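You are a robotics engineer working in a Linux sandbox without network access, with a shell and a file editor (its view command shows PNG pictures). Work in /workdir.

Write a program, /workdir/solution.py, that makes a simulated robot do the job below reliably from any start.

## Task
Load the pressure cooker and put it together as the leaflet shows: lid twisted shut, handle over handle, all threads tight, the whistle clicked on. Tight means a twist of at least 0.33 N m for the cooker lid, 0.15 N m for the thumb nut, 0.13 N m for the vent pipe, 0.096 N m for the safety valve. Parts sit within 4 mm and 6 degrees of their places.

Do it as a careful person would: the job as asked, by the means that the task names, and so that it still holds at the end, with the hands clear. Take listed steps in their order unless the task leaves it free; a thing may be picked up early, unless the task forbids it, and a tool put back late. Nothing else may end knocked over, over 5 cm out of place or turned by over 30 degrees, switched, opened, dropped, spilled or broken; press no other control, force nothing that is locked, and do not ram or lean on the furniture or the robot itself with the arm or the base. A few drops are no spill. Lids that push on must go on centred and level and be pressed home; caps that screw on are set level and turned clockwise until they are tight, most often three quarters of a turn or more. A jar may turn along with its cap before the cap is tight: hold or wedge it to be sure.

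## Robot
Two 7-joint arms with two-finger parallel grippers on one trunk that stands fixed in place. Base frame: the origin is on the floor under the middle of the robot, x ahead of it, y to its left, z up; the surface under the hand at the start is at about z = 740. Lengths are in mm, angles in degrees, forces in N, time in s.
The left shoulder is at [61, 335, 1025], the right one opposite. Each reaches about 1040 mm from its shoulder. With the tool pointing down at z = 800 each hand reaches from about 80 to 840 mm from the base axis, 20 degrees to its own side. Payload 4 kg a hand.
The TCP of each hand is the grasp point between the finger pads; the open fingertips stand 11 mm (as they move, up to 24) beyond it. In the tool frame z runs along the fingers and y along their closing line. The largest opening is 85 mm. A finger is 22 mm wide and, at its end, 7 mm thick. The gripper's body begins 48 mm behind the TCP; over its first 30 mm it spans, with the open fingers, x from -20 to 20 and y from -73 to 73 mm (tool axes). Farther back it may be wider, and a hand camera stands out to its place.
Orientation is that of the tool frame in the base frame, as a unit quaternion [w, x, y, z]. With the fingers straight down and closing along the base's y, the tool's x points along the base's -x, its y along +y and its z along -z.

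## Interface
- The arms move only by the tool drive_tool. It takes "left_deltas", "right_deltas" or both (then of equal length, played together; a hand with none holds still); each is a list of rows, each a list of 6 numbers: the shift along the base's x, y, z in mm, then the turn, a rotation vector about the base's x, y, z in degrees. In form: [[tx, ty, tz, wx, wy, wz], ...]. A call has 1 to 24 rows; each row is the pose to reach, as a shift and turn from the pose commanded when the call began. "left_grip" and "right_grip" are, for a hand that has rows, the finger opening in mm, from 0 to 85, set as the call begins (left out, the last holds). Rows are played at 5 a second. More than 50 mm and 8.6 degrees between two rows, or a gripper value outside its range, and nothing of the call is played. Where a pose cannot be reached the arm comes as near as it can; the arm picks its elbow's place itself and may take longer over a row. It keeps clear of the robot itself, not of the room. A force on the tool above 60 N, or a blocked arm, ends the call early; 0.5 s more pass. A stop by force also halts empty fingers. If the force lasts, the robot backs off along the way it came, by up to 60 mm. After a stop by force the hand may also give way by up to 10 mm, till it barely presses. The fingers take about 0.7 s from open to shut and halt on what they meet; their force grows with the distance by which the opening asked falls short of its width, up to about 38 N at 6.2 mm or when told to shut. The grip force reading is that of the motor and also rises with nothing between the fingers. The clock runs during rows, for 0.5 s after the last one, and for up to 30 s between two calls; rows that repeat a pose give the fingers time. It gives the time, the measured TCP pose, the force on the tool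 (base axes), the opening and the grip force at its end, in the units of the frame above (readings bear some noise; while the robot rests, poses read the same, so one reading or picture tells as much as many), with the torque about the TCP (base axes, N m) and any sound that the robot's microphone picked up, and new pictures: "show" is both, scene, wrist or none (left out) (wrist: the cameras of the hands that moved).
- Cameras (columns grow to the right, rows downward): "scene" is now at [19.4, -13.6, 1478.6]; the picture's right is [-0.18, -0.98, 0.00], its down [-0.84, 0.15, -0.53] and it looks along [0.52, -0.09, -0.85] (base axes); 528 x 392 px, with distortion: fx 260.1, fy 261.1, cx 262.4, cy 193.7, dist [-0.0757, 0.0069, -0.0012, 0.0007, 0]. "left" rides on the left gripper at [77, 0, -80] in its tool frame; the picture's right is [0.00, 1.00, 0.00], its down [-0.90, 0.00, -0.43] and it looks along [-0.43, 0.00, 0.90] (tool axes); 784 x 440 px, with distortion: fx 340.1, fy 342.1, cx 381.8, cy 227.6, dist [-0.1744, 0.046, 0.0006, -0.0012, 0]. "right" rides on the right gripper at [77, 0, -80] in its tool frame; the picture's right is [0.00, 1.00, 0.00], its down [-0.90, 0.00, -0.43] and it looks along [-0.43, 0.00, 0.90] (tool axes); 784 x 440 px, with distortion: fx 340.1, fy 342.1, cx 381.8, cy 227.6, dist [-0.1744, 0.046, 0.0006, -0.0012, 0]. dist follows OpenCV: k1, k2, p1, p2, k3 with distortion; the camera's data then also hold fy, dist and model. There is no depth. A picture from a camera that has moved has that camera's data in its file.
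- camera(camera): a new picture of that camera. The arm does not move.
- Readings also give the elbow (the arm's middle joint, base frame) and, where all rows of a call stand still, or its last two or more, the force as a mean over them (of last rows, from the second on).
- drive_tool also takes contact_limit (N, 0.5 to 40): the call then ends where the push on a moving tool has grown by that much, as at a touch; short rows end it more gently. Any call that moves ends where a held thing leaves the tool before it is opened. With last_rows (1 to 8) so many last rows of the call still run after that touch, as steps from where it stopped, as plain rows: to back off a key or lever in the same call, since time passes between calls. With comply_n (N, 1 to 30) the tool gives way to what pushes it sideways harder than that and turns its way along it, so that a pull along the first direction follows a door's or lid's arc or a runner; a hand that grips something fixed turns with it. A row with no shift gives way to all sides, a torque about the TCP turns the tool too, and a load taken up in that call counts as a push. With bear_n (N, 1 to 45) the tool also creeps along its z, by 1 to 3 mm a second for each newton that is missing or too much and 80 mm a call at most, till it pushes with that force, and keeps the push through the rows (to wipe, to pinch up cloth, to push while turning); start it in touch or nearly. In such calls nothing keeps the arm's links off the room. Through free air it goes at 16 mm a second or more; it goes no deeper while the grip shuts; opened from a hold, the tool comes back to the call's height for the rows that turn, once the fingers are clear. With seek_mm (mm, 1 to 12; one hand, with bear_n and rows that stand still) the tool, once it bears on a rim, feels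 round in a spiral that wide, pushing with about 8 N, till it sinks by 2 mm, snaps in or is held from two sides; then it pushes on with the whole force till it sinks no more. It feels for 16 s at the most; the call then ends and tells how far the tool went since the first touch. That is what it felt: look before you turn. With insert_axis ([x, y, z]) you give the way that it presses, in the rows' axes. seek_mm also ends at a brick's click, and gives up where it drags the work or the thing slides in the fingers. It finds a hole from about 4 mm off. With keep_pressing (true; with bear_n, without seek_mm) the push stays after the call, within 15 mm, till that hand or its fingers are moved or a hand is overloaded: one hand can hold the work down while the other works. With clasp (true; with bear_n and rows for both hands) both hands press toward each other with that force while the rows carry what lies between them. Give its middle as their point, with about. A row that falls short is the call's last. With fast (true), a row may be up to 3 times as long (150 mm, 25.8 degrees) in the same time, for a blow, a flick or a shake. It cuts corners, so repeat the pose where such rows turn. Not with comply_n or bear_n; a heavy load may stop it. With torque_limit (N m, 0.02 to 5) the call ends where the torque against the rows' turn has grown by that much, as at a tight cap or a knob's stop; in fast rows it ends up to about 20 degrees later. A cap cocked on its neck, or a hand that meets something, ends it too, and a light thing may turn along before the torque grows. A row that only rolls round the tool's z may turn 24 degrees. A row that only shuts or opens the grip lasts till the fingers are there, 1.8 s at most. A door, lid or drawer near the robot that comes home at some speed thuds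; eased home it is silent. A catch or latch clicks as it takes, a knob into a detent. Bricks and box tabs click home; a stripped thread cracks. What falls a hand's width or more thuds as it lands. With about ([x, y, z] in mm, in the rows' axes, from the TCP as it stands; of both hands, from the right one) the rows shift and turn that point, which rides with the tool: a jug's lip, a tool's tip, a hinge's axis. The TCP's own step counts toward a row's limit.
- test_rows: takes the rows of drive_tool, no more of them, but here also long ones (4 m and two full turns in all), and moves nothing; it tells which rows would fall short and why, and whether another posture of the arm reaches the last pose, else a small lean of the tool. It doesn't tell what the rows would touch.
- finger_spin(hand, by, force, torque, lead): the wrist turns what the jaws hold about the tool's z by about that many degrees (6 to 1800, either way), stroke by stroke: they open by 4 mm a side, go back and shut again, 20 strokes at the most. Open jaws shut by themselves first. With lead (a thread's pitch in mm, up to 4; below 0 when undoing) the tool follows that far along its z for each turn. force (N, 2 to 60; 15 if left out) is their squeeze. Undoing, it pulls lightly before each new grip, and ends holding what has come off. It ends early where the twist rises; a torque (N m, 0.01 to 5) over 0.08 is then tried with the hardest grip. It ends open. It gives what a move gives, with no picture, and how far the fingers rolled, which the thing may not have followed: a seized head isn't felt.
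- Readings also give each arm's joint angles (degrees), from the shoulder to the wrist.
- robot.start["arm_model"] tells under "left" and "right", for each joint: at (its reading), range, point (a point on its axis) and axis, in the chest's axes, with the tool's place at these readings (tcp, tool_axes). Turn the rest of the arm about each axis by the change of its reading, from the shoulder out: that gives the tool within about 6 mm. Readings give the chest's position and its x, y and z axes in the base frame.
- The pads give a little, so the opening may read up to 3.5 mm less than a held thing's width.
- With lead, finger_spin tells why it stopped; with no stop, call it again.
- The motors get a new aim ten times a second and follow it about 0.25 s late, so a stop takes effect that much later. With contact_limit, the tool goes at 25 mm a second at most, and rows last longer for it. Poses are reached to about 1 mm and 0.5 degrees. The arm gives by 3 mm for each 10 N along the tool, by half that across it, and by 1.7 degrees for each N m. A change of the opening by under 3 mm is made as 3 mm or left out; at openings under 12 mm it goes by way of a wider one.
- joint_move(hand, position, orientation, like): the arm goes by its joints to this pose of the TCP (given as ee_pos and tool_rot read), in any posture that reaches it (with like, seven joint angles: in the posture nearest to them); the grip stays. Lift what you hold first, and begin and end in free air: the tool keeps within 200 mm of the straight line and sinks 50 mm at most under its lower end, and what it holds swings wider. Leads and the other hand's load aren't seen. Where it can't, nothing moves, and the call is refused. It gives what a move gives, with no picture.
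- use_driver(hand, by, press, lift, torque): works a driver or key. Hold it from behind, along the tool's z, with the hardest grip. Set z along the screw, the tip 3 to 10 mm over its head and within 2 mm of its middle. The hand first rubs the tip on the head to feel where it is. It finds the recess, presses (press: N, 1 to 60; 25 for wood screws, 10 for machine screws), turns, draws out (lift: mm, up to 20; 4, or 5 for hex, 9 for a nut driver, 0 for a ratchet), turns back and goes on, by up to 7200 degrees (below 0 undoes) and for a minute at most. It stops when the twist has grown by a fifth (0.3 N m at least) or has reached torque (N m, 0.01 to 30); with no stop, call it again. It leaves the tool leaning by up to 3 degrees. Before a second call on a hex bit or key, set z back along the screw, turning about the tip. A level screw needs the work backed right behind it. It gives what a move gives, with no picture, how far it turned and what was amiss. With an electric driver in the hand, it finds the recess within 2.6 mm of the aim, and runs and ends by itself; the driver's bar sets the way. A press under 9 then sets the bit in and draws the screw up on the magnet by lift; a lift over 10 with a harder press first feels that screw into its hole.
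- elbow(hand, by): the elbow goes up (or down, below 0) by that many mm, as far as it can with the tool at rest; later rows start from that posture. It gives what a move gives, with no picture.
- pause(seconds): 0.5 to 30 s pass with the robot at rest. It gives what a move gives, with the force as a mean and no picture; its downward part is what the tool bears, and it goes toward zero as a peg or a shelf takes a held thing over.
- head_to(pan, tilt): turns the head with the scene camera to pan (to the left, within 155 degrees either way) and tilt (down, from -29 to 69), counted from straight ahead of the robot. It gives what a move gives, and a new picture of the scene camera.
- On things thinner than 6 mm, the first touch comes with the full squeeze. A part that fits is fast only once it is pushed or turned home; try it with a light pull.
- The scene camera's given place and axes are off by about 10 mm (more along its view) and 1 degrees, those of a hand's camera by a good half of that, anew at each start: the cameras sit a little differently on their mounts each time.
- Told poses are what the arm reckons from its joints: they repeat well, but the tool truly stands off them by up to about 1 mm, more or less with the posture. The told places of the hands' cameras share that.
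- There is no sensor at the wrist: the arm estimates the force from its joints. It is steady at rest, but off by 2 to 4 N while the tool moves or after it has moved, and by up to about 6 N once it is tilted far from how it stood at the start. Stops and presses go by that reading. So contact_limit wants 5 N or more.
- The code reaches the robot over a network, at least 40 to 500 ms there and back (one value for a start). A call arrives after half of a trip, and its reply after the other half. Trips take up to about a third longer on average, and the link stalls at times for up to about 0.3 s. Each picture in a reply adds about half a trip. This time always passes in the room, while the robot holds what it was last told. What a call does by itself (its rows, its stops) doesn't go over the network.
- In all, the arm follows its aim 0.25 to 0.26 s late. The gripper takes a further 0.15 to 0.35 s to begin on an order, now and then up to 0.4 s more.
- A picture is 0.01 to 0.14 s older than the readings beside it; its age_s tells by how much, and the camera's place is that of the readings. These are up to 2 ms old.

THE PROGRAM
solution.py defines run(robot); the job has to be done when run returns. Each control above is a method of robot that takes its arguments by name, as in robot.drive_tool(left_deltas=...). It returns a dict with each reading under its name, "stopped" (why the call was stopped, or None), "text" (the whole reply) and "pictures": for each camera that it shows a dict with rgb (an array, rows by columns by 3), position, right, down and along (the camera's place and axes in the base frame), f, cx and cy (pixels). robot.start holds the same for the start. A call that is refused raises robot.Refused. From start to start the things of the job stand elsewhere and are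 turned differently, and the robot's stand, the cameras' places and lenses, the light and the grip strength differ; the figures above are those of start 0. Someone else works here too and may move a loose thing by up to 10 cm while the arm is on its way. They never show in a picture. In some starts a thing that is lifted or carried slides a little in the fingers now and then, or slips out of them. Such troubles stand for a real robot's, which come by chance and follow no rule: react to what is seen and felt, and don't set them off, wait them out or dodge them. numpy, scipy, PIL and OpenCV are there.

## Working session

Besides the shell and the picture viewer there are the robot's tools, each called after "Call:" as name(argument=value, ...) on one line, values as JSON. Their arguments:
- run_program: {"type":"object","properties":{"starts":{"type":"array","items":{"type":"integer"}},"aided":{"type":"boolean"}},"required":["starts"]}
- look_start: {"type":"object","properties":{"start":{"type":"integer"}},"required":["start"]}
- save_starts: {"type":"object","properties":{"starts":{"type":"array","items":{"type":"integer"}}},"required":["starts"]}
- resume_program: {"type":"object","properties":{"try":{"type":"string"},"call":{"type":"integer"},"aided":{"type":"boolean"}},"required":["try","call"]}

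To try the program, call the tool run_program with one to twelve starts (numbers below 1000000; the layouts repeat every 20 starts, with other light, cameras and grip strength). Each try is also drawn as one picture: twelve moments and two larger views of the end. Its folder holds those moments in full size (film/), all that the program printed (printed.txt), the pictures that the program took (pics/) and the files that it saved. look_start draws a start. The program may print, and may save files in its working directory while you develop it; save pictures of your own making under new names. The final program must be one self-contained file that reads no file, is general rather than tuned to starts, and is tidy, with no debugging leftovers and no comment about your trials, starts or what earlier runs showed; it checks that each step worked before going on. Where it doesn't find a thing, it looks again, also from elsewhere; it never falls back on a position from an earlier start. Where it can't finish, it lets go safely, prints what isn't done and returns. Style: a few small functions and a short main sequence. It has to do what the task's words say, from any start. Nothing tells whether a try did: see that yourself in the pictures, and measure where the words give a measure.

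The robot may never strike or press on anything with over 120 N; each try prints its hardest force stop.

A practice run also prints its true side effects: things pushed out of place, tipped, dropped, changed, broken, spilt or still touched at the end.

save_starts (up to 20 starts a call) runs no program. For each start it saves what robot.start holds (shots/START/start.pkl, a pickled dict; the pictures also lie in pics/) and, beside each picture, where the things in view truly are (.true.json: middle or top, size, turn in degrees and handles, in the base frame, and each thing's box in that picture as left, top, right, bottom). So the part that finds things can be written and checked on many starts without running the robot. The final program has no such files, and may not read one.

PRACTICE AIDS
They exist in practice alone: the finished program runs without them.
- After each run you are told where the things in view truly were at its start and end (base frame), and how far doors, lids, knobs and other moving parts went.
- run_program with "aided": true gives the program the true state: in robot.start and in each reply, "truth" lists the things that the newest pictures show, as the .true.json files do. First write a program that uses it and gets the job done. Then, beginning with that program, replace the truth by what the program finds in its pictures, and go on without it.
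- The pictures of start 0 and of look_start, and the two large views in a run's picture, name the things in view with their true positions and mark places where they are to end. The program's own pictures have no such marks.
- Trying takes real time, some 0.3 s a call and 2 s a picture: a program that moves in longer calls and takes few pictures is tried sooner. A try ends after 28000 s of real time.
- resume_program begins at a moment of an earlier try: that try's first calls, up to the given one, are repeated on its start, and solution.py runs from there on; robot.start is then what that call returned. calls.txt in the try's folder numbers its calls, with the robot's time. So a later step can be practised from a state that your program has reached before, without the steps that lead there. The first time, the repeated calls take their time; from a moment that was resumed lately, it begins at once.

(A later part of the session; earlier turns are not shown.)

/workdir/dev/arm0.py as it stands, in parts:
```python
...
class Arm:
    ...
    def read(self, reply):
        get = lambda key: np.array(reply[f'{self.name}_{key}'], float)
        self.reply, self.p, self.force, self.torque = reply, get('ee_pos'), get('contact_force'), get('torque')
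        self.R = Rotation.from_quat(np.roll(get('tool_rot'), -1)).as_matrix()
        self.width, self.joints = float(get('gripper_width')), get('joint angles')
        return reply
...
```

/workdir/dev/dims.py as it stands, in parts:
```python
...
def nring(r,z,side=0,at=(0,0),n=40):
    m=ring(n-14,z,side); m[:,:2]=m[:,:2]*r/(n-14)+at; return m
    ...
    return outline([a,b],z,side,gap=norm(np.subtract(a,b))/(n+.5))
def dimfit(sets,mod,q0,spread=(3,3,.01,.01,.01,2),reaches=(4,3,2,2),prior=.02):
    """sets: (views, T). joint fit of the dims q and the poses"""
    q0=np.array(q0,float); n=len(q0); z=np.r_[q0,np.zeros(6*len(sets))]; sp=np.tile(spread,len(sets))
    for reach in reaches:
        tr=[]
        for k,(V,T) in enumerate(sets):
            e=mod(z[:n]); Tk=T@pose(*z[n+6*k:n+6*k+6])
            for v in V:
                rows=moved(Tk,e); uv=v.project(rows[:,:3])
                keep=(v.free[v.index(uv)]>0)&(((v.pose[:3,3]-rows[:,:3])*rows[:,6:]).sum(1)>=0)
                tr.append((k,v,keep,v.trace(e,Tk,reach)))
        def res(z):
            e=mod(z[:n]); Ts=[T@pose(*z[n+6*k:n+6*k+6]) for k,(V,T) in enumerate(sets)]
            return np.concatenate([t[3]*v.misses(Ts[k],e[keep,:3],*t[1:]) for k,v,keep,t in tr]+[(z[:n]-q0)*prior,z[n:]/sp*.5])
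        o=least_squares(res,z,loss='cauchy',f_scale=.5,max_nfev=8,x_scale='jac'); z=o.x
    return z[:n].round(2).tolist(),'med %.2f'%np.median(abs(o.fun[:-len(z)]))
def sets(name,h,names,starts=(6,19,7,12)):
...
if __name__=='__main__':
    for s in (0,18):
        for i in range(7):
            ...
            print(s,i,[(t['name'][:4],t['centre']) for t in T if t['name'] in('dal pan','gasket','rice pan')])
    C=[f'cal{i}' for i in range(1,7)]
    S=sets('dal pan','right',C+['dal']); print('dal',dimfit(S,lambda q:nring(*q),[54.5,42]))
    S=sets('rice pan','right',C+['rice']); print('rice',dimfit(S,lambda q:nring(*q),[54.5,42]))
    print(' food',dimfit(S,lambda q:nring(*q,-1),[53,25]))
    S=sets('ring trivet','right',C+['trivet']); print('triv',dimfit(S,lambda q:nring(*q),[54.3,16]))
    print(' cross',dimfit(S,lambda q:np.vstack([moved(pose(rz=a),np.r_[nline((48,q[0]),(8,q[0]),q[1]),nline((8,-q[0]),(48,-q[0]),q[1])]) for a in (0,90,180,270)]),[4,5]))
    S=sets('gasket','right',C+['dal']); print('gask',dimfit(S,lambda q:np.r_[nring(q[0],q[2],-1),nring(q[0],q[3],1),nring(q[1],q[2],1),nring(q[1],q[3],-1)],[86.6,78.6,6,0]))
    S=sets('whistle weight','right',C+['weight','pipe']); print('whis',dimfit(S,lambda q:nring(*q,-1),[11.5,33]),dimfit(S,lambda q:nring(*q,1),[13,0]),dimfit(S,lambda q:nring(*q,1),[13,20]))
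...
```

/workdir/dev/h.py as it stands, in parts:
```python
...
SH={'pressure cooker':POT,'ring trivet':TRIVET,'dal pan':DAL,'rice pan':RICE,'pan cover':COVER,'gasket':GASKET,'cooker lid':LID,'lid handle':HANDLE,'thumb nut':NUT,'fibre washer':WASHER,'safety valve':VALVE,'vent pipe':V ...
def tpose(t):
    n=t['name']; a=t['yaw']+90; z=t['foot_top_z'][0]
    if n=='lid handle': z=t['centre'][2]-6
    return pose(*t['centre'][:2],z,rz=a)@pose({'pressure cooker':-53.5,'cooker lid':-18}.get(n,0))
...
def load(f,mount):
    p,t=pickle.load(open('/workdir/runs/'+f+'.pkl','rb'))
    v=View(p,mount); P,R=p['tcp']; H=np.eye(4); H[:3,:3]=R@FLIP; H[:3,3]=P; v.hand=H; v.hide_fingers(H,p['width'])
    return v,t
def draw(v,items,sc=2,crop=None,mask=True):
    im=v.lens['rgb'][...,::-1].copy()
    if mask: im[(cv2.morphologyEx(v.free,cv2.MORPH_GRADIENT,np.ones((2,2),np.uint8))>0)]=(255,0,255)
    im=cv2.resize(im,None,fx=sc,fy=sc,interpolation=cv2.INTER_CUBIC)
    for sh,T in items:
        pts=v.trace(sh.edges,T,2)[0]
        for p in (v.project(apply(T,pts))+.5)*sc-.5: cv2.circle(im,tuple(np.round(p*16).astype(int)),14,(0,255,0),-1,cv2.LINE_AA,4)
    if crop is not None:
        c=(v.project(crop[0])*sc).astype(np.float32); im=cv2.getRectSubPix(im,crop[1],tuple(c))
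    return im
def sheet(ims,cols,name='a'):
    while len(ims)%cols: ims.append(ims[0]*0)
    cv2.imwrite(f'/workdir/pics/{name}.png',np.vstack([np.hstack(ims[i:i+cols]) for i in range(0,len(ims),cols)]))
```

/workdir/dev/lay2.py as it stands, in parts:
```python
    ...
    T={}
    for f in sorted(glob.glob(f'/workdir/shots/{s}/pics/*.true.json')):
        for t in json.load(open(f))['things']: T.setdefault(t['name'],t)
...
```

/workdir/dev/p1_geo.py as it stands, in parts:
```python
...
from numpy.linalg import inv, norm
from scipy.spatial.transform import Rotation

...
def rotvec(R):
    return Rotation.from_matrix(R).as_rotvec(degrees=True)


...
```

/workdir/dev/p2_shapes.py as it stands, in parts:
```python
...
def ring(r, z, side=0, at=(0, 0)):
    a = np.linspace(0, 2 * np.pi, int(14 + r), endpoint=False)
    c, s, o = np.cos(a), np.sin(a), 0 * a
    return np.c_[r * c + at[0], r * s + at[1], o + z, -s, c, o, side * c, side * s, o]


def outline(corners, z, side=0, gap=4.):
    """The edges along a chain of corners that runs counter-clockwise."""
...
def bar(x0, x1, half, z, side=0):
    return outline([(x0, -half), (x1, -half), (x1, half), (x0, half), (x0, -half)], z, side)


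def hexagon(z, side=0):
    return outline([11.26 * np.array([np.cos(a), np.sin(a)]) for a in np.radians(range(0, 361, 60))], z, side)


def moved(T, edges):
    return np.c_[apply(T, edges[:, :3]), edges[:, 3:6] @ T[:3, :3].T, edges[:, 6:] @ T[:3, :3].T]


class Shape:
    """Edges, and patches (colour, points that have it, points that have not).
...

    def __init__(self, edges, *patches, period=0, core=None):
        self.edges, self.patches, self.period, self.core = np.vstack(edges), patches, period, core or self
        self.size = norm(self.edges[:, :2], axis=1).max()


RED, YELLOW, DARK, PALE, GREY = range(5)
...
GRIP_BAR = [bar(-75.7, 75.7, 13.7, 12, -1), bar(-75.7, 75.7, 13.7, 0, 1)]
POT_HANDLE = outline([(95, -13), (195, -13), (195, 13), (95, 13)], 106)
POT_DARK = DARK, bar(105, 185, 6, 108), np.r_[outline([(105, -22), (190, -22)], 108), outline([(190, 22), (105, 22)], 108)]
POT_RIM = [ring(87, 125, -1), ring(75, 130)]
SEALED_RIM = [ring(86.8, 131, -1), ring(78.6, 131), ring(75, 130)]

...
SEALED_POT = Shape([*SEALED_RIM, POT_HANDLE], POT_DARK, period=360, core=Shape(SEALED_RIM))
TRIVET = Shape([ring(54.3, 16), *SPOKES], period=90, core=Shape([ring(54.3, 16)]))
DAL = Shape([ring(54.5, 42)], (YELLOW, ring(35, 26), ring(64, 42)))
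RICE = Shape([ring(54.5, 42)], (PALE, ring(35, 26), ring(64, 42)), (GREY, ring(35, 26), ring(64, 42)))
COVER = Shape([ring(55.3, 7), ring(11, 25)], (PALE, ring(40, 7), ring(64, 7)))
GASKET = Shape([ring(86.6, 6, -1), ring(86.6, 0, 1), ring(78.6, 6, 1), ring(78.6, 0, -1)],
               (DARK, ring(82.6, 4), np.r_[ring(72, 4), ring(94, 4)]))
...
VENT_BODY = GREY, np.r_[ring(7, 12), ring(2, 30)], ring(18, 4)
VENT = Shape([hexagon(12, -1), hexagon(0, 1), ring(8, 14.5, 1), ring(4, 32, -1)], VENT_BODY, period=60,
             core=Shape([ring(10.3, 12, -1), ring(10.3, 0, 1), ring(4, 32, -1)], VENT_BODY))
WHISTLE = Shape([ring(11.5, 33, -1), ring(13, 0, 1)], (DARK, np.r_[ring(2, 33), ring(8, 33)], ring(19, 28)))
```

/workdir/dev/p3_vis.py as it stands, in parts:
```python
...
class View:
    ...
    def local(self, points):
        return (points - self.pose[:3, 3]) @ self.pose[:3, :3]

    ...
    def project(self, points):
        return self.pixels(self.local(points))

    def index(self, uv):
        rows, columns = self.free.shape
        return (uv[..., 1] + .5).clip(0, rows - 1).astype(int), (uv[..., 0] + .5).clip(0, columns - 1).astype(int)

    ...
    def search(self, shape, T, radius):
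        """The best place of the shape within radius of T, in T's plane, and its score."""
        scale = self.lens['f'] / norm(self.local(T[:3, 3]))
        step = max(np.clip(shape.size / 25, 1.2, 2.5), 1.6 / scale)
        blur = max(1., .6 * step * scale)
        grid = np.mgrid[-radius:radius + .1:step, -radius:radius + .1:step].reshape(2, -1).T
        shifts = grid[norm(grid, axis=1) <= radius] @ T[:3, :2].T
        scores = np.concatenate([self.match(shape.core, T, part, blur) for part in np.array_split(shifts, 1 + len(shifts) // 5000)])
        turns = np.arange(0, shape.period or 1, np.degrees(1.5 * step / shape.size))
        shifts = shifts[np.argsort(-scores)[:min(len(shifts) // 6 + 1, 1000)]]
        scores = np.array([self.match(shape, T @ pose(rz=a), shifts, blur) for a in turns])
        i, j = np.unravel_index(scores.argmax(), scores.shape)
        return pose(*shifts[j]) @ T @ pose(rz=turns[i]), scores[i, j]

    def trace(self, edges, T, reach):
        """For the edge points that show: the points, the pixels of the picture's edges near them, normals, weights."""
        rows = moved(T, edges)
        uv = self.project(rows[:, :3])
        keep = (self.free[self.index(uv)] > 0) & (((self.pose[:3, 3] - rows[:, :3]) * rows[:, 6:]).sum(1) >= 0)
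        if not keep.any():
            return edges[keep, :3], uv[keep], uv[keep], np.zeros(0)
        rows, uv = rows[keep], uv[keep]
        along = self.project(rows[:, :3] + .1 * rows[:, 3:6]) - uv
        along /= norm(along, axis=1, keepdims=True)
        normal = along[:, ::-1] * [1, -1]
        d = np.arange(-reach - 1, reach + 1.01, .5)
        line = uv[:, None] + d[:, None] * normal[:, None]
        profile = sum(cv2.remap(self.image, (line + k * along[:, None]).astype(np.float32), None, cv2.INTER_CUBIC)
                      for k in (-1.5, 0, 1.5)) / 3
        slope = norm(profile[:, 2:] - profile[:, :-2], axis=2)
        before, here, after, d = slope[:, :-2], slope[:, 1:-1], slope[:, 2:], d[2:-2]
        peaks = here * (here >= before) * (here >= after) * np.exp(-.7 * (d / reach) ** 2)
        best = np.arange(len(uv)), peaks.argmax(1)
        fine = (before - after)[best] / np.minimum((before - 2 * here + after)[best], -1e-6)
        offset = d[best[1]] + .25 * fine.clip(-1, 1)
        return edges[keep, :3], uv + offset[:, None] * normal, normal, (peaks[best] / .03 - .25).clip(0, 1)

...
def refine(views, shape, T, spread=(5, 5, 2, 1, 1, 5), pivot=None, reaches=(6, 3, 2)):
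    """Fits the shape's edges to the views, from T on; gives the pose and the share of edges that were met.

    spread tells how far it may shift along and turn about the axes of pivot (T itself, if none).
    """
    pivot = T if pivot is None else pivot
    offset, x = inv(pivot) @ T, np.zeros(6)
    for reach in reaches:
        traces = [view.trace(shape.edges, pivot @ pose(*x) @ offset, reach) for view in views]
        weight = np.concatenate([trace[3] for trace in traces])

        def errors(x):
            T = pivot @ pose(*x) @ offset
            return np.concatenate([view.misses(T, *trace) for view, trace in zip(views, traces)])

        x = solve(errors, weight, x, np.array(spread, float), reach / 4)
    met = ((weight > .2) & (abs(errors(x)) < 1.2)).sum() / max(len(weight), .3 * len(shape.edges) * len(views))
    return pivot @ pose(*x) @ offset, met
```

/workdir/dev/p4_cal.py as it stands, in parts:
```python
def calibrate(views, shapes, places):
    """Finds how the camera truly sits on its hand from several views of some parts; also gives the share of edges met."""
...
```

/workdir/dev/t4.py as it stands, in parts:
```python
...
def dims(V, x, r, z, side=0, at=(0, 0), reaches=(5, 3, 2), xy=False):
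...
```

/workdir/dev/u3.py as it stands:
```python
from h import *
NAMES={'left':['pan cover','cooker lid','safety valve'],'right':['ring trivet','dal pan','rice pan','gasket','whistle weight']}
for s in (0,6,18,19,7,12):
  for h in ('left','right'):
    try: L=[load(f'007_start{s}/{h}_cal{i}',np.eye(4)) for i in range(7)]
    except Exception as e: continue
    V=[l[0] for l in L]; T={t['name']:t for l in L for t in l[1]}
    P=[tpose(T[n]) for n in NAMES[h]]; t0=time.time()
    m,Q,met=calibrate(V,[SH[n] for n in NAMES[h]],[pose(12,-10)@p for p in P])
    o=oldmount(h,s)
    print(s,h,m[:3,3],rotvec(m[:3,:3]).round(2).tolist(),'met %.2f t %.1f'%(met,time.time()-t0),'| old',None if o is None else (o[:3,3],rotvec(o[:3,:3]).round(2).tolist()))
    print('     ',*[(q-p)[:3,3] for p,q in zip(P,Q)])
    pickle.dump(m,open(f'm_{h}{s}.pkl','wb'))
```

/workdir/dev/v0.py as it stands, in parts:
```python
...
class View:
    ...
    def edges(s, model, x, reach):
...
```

```bash
cd /workdir/dev; python3 - <<'E'
p='/workdir/dev/p2_shapes.py'; s=open(p).read()
s=s.replace("POT_HANDLE = outline([(95, -13), (195, -13), (195, 13), (95, 13)], 106)","POT_HANDLE = np.vstack([outline([(98, -13), (195, -13), (195, 13), (98, 13)], z, side) for z, side in ((98, -1), (87, 1))])")
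s=s.replace("POT_DARK = DARK, bar(105, 185, 6, 108), np.r_[outline([(105, -22), (190, -22)], 108), outline([(190, 22), (105, 22)], 108)]","POT_DARK = DARK, bar(105, 185, 6, 95), outline([(105, -24), (205, -24), (205, 24), (105, 24)], 95)")
s=s.replace("ring(87, 125, -1), ring(75, 130)]\nSEALED","ring(87.2, 125.2, -1), ring(75, 130)]\nSEALED")
s=s.replace("ring(54.5, 42)","ring(55, 42.7)")
s=s.replace("ring(55.3, 7), ring(11, 25)","ring(55.4, 7.3), ring(10.7, 25)")
s=s.replace("GASKET = Shape([ring(86.6, 6, -1), ring(86.6, 0, 1), ring(78.6, 6, 1), ring(78.6, 0, -1)]","GASKET = Shape([ring(86.5, 6, -1), ring(86.5, .5, 1), ring(78.5, 6, -1), ring(78.5, .5, 1)]")
s=s.replace("ring(11.5, 33, -1), ring(13, 0, 1)","ring(10.5, 32, -1), ring(13, 1.5, 1), ring(12, 23, 1)")
s=s.replace("hexagon(12, -1), hexagon(0, 1), ring(8, 14.5, 1), ring(4, 32, -1)","hexagon(12.8), hexagon(0, 1), ring(3.7, 32)")
s=s.replace("ring(10.3, 12, -1), ring(10.3, 0, 1), ring(4, 32, -1)","ring(10.4, 12.8), ring(3.7, 32)")
s=s.replace("11.26 *","11.4 *")
s=s.replace("ring(78.5, 6, -1), ring(78.5, .5, 1)","ring(78.5, 6, 1), ring(78.5, .5, -1)")
open(p,'w').write(s)
E
cat > u4.py <<'E'
from h import *
NAMES=['ring trivet','dal pan','rice pan','gasket','whistle weight']
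s=0;h='right'
L=[load(f'007_start{s}/{h}_cal{i}',np.eye(4)) for i in range(7)]
V=[l[0] for l in L]; T={t['name']:t for l in L for t in l[1]}
P=[tpose(T[n]) for n in NAMES]
m,Q,met=calibrate(V,[SH[n] for n in NAMES],P)
print(m[:3,3],rotvec(m[:3,:3]),met,*[(q-p)[:3,3] for p,q in zip(P,Q)])
sheet([draw(v,list(zip([SH[n] for n in NAMES],Q)),1.5,(Q[1][:3,3],(760,560))) for v in V[:6]],2)
E
python3 u4.py
```

```text
[ 1.3 -2.8 -4.1] [-0.3 -0.2 -0.6] 0.5872715816005041 [ 0.9  0.1 -1.1] [ 2.6 -1.5  0.8] [ 0.1 -1.1  0.8] [ 1.8 -0.9  0.6] [ 0.8 -0.3  0.6]
```

View /workdir/pics/a.png

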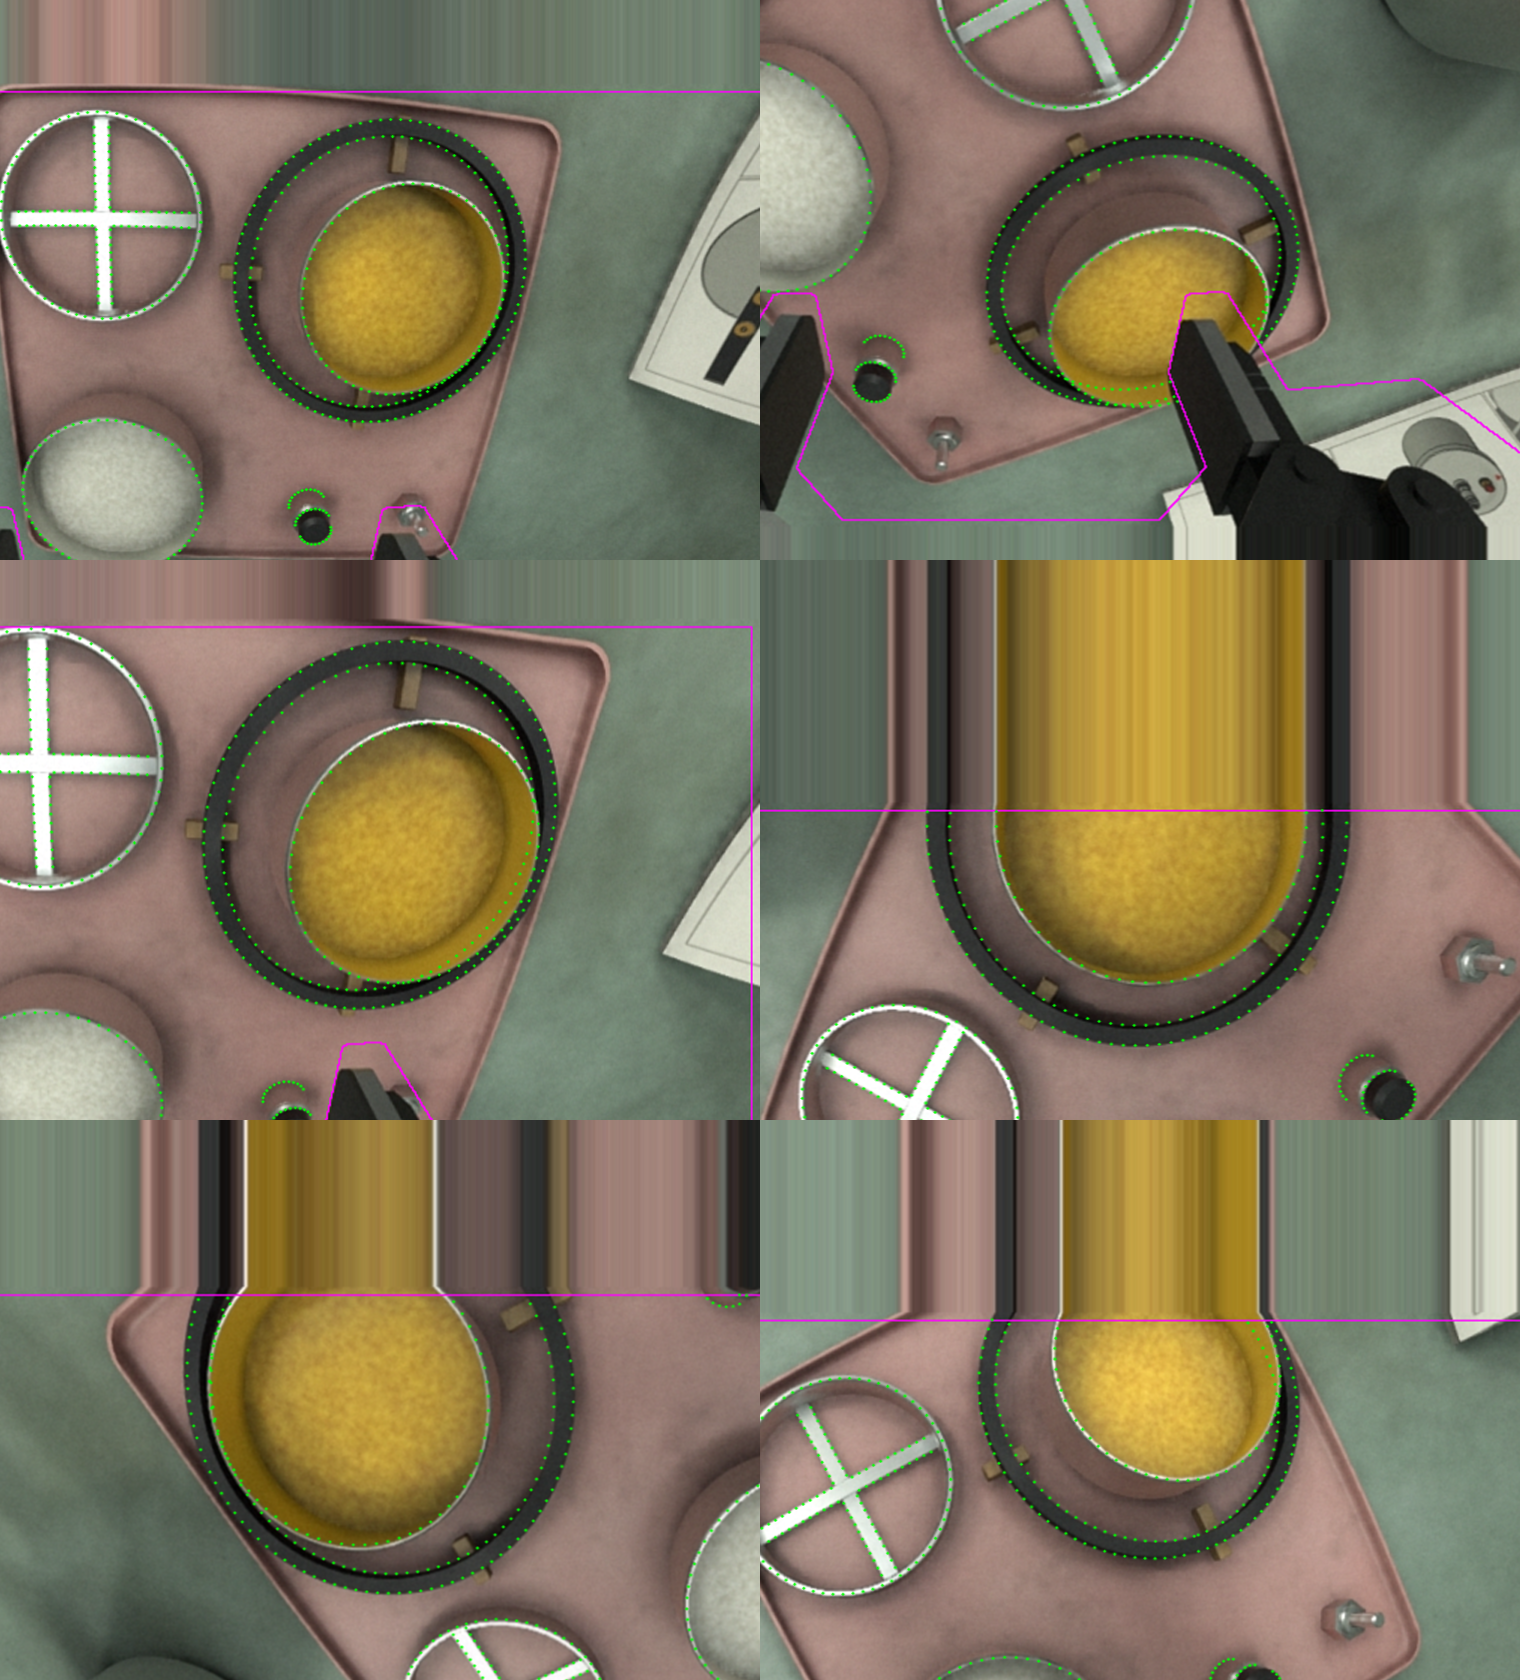

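```bash
cd /workdir/dev; python3 - <<'E'
import json,glob
S={}
for s in range(20):
    for f in glob.glob(f'/workdir/shots/{s}/pics/*.true.json'):
        for t in json.load(open(f))['things']: S.setdefault(t['name'],set()).add(tuple(t['size']))
for n,v in S.items(): print(n,sorted(v))
p='/workdir/dev/p3_vis.py'; s=open(p).read()
s=s.replace("""    def trace(self, edges, T, reach):""","""    def trace(self, shape, T, reach):""")
s=s.replace("""        rows = moved(T, edges)
        uv = self.project(rows[:, :3])
        keep""","""        edges, rows = shape.edges, moved(T, shape.edges)
        uv = self.project(rows[:, :3])
        keep""")
s=s.replace("d = np.arange(-reach - 1, reach + 1.01, .5)","d = np.arange(-reach - 4, reach + 4.01, .5)")
s=s.replace("""        before, here, after, d = slope[:, :-2], slope[:, 1:-1], slope[:, 2:], d[2:-2]
""","""        if shape.rim:
            slope = gaussian_filter1d(slope, np.hypot(2.4, shape.rim * self.scale(T)))
        before, here, after, d = slope[:, 6:-8], slope[:, 7:-7], slope[:, 8:-6], d[8:-8]
""")
s=s.replace("scale = self.lens['f'] / norm(self.local(T[:3, 3]))","scale = self.scale(T)")
s=s.replace("""    def index(self, uv):""","""    def scale(self, T):
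        return self.lens['f'] / norm(self.local(T[:3, 3]))

    def index(self, uv):""")
s=s.replace("view.trace(shape.edges,","view.trace(shape,")
open(p,'w').write(s)
p='/workdir/dev/p4_cal.py'; s=open(p).read()
s=s.replace("view.trace(shape.edges,","view.trace(shape,")
open(p,'w').write(s)
p='/workdir/dev/p2_shapes.py'; s=open(p).read()
s=s.replace("period=0, core=None):","period=0, core=None, rim=0.):").replace("self.size = norm(self.edges[:, :2], axis=1).max()","self.size, self.rim = norm(self.edges[:, :2], axis=1).max(), rim")
s=s.replace("core=Shape([ring(54.3, 16)]))","core=Shape([ring(54.3, 16)]), rim=2.)").replace("ring(64, 42)))","ring(64, 42)), rim=1.5)")
open(p,'w').write(s)
p='/workdir/dev/p1_geo.py'; s=open(p).read()
s=s.replace("from scipy.spatial","from scipy.ndimage import gaussian_filter1d\nfrom scipy.spatial")
open(p,'w').write(s)
p='/workdir/dev/h.py'; s=open(p).read()
s=s.replace("v.trace(sh.edges,T,2)","v.trace(sh,T,2)")
open(p,'w').write(s)
p='/workdir/dev/dims.py'; s=open(p).read()
s=s.replace("v.trace(e,Tk,reach)","v.trace(Shape([e],rim=rim),Tk,reach)").replace("prior=.02)","prior=.02,rim=0)")
s=s[:s.index("    for s in (0,18):")]+"""    C=[f'cal{i}' for i in range(1,7)]
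    for st in ((0,18),(6,19),(7,12)):
        S=sets('dal pan','right',C+['dal'],st); print('dal',dimfit(S,lambda q:nring(*q),[54.5,42],rim=1.5))
        S=sets('rice pan','right',C+['rice'],st); print('rice',dimfit(S,lambda q:nring(*q),[54.5,42],rim=1.5))
        S=sets('ring trivet','right',C+['trivet'],st); print('triv',dimfit(S,lambda q:nring(*q),[54.3,16],rim=2))
        S=sets('gasket','right',C+['dal'],st); print('gask',dimfit(S,lambda q:np.r_[nring(q[0],q[2],-1),nring(q[0],q[3],1),nring(q[1],q[2],1),nring(q[1],q[3],-1)],[86.6,78.6,6,0]))
"""
open(p,'w').write(s)
E
sed -i "s/for h in ('left','right'):/for h in ('right',):/" u3.py; python3 u3.py | cut -c1-130; python3 dims.py
```

```text
pressure cooker [(175.0, 282.0, 130.0)]
ring trivet [(111.0, 111.0, 17.0)]
dal pan [(111.0, 111.0, 43.0)]
rice pan [(111.0, 111.0, 43.0)]
pan cover [(112.0, 112.0, 26.0)]
gasket [(174.0, 174.0, 7.0)]
lid handle [(28.0, 152.0, 13.0)]
fibre washer [(25.0, 25.0, 3.0)]
cooker lid [(184.0, 220.0, 53.0)]
thumb nut [(25.0, 25.0, 13.0)]
vent pipe [(20.0, 23.0, 33.0)]
safety valve [(20.0, 23.0, 17.0)]
whistle weight [(27.0, 27.0, 34.0)]
cooker pans tray [(300.0, 320.0, 12.0)]
cooker lid tray [(300.0, 320.0, 12.0)]
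0 right [ 0.7 -3.  -4.5] [-0.39, -0.06, -0.57] met 0.76 t 2.2 | old (array([ 0.3, -3.1, -3.5]), [-0.42, 0.04, -0.68])
      [ 0.8  0.1 -0.6] [ 2.7 -0.9  0.9] [ 0.  -1.3  0.9] [ 2.2 -0.9  0.6] [ 1.  -0.5  0.6]
6 right [-4.5 -1.   7.9] [-0.03, -0.05, 0.32] met 0.77 t 2.2 | old (array([-4.7, -0.7,  9.2]), [0.03, 0.01, 0.17])
      [-0.9 -0.2 -0.1] [ 1.1 -1.2  1.5] [-1.7 -1.5  1.8] [-0.7 -1.6 -1. ] [-0.3 -1.4  0.8]
18 right [-0.3  4.6  3.6] [0.31, 0.35, 0.47] met 0.65 t 2.2 | old None
      [ 0.4  0.4 -1.6] [ 1.9 -0.5  0.3] [-1.1 -1.3  0.6] [ 0.4 -0.5 -0.9] [ 0.1 -0.3 -0. ]
19 right [-3.3  1.7 -0.3] [-0.5, -0.66, -0.01] met 0.72 t 2.3 | old (array([-3.9,  1.4,  0.8]), [-0.57, -0.5, -0.36])
      [ 1.2  0.6 -1. ] [2.4 0.  0.9] [ 0.4 -0.7  0.5] [1.6 0.2 0.2] [ 0.6 -0.2  0.6]
7 right [  9.   -3.1 -20. ] [-0.35, -0.34, 0.35] met 0.77 t 2.4 | old None
      [-0.2  0.2 -1.5] [ 1.6 -0.1 -0.6] [-0.4 -0.8  0.4] [ 0.6  0.2 -1.1] [ 0.5 -0.4 -0.4]
12 right [ -1.2  -5.7 -13.4] [-0.71, -0.9, 0.4] met 0.53 t 2.2 | old None
      [-0.3  0.9 -0.3] [ 2.9 -1.   0.2] [-1.3 -0.9  0.9] [ 1.3 -0.4  1. ] [-1.  -0.4  0.4]
dal ([55.05, 43.89], 'med 0.49')
rice ([55.32, 43.36], 'med 0.34')
triv ([53.88, 16.47], 'med 0.44')
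gask ([86.93, 78.87, 7.3, 1.98], 'med 0.31')
dal ([55.22, 44.27], 'med 0.59')
rice ([55.22, 43.76], 'med 0.40')
triv ([54.3, 16.74], 'med 0.48')
gask ([86.94, 78.97, 7.76, 1.93], 'med 0.28')
dal ([55.17, 43.2], 'med 0.50')
rice ([55.37, 43.36], 'med 0.35')
triv ([54.29, 16.08], 'med 0.47')
gask ([86.89, 78.93, 7.23, 1.38], 'med 0.40')
```

```bash
cd /workdir/dev; python3 -c "
import pickle,numpy as np
for s in (0,7):
    d=pickle.load(open(f'/workdir/shots/{s}/start.pkl','rb'))
    m=d['arm_model']
    for h in ('left','right'):
        print(h,[(j['at'],j['range']) for j in m[h]['joints']] if 'joints' in m[h] else m[h])
print(d.keys())
" | cut -c1-600; grep -h -A22 "seek_mm" ../runs/014_start0/log.txt | grep -v "^right\|chest\|head" | head -24 | cut -c1-260; grep -h -A26 "finger_spin" ../runs/019_start0/log.txt | grep -v "^right\|chest\|head" | head -20 | cut -c1-200; cat ../runs/0*/log.txt | grep -v "^clock\|^left_\|^right_\|^chest\|^head\|^#" | sed 's/[0-9.]\+/N/g' | sort | uniq -c | sort -rn | cut -c1-220 | head -30
```

```text
left {'at': [13.73, 20.39, -24.69, 72.68, 8.36, 88.65, 142.69], 'range': [[-175.0, 175.0], [-126.0, 126.0], [-175.0, 175.0], [2.0, 145.0], [-175.0, 175.0], [-117.0, 117.0], [-175.0, 175.0]], 'point': [[60.0, 330.0, -128.4], [61.3, 335.2, 0.0], [134.0, 324.0, 197.2], [201.4, 301.6, 395.3], [363.5, 170.4, 391.4], [447.7, 106.2, 388.9], [447.6, 106.0, 221.5]], 'axis': [[0.0, 0.0, -1.0], [0.2374, 0.9714, 0.0], [0.3385, -0.0827, 0.9373], [0.5961, 0.7896, -0.1455], [0.7958, -0.6051, -0.0232], [0.6052, 0.7961, -0.0002], [0.0001, -0.0003, -1.0]], 'slides': [False, False, False, False, False, False, Fa
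right {'at': [-44.2, 32.17, -79.07, 91.18, 31.82, 83.12, 142.95], 'range': [[-175.0, 175.0], [-126.0, 126.0], [-175.0, 175.0], [2.0, 145.0], [-175.0, 175.0], [-117.0, 117.0], [-175.0, 175.0]], 'point': [[60.0, -330.0, -128.4], [56.3, -333.9, 0.0], [132.1, -416.5, 178.1], [209.5, -490.0, 359.5], [371.5, -360.5, 338.2], [455.2, -296.8, 325.6], [455.4, -296.7, 158.2]], 'axis': [[0.0, 0.0, 1.0], [0.6971, 0.717, 0.0], [-0.3817, 0.3712, -0.8465], [-0.4638, 0.7153, 0.5228], [-0.7915, -0.5996, 0.1183], [-0.604, 0.797, -0.001], [-0.0018, -0.0001, 1.0]], 'slides': [False, False, False, False, False, Fal
left {'at': [30.23, 25.76, -10.47, 56.12, 4.65, 98.31, 141.04], 'range': [[-175.0, 175.0], [-126.0, 126.0], [-175.0, 175.0], [2.0, 145.0], [-175.0, 175.0], [-117.0, 117.0], [-175.0, 175.0]], 'point': [[60.0, 330.0, -128.4], [62.7, 334.6, 0.0], [144.9, 294.1, 189.5], [219.8, 243.2, 379.5], [376.0, 108.6, 410.7], [457.3, 42.5, 426.3], [457.7, 42.2, 258.8]], 'axis': [[0.0, 0.0, -1.0], [0.5035, 0.864, 0.0], [0.3755, -0.2188, 0.9006], [0.6366, 0.7672, -0.079], [0.7686, -0.6226, 0.1473], [0.6293, 0.7772, 0.0013], [0.003, -0.0008, -1.0]], 'slides': [False, False, False, False, False, False, False], '
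right {'at': [27.88, 27.41, 63.36, 78.64, -24.34, 88.3, -146.55], 'range': [[-175.0, 175.0], [-126.0, 126.0], [-175.0, 175.0], [2.0, 145.0], [-175.0, 175.0], [-117.0, 117.0], [-175.0, 175.0]], 'point': [[60.0, -330.0, -128.4], [62.5, -334.8, 0.0], [151.1, -295.1, 186.8], [239.9, -244.9, 370.9], [417.0, -354.6, 362.5], [505.6, -412.7, 359.6], [506.0, -412.7, 192.2]], 'axis': [[0.0, 0.0, 1.0], [-0.4676, 0.8839, 0.0], [-0.407, -0.2153, -0.8877], [0.4918, 0.7673, -0.4116], [-0.8349, 0.5498, 0.0275], [0.55, 0.8352, 0.0004], [-0.0021, 0.0009, 1.0]], 'slides': [False, False, False, False, False, Fals
dict_keys(['stopped', 'text', 'clock', 'left_ee_pos', 'left_tool_rot', 'left_contact_force', 'left_torque', 'left_gripper_width', 'left_grasp_force', 'left_joint angles', 'left_elbow', 'right_ee_pos', 'right_tool_rot', 'right_contact_force', 'right_torque', 'right_gripper_width', 'right_grasp_force', 'right_joint angles', 'right_elbow', 'chest position', 'chest axes', 'head pan, tilt', 'pictures', 'arm_model'])
#25 drive_tool {'bear_n': 12, 'seek_mm': 4, 'left_deltas': ([0.0, 0.0, 0.0, 0.0, 0.0, 0.0], 5)}
clock: 243.7
left_ee_pos: [481.8, -112.7, 924.8]
left_tool_rot: [0.005, 0.993, -0.116, 0.006]
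left_contact_force: [2.4, -4.7, 6.9]
left_mean force: [-1.14, -0.2, 7.15]
left_torque: [0.13, -0.05, -0.02]
left_gripper_width: 0.0
left_grasp_force: 28.2
left_joint angles: [47.9, 46.1, 3.8, 59.1, -2.9, 74.1, -31.3]
left_elbow: [267.1, 108.9, 1316.0]
left joints allow a turn about the tool's z of: [230.0, -160.0]
the left tool went since the first touch: [-4.2, -3.1, 0.1]
#34 finger_spin {'hand': 'right', 'by': 1800, 'force': 10, 'torque': 0.06, 'lead': 1.25}
clock: 366.0
left_ee_pos: [429.8, 330.3, 1079.6]
left_tool_rot: [-0.001, 0.708, -0.707, 0.001]
left_contact_force: [-0.3, 0.3, -0.5]
left_mean force: [-0.23, 0.27, -0.52]
left_torque: [0.01, -0.05, 0.0]
left_gripper_width: 38.0
left_grasp_force: 0.1
left_joint angles: [-41.5, 13.6, -51.9, 90.3, 10.7, 81.2, 78.7]
left_elbow: [124.9, 398.0, 1435.1]
fingers rolled: 990.0
strokes: 6
#35 camera {'camera': 'right'}
taken
#36 finger_spin {'hand': 'right', 'by': 1800, 'force': 10, 'torque': 0.06, 'lead': 1.25}
clock: 388.9
left_ee_pos: [429.8, 330.3, 1079.6]
left_tool_rot: [-0.001, 0.708, -0.707, 0.001]
left_contact_force: [-0.2, 0.2, -0.8]
    554 taken
    498 right joints allow a turn about the tool's z of: [N, -N]
    429 left joints allow a turn about the tool's z of: [N, -N]
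     34 stopped in row N (right hand): the force on the tool changed by as much as was asked; the commanded pose now lies on the row's line, as far along as the tool got
     24 strokes: N
     24 fingers rolled: N
     17 stopped in row N (left hand): the force on the tool changed by as much as was asked; the commanded pose now lies on the row's line, as far along as the tool got
     11 stopped: the twist at the wrist rose to the torque asked for
      9 left hand out of reach, approached as far as the arm can: row N (row N: joint N, N at its end (N is at the shoulder); short by N mm and N degrees)
      5 right hand out of reach, approached as far as the arm can: row N (row N: joint N at its end (N is at the shoulder); short by N mm and N degrees)
      3 stopped: the grip shut on nothing
      3 stopped in row N (right hand): the torque grew by the amount asked; the commanded pose is now the measured one
      3 right hand out of reach, approached as far as the arm can: row N (row N: joint N, N at its end (N is at the shoulder); short by N mm and N degrees)
      2 stopped in row N (right hand): the held thing left the tool; the commanded pose is now the measured one
      2 stopped in row N (right hand): the force on the tool changed by as much as was asked (hand on the other arm); the commanded pose now lies on the row's line, as far along as the tool got
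      2 right hand out of reach, approached as far as the arm can: row N (row N: the arm would meet the other arm; short by N mm and N degrees)
      2 heard: thud
      1 the left tool went since the first touch: [-N, -N, N]
      1 left joints allow a turn about the tool's z of: [N, N]
      1 left hand would fall short: row N, N, N, N, N, N (row N: joint N at its end (N is at the shoulder); short by N mm and N degrees; another posture of the arm reaches the last pose)
      1 left hand out of reach, approached as far as the arm can: row N (row N: the arm would meet the other arm; short by N mm and N degrees)
      1 heard: thud, thud
      1 heard: snap
      1 every row is in reach
```

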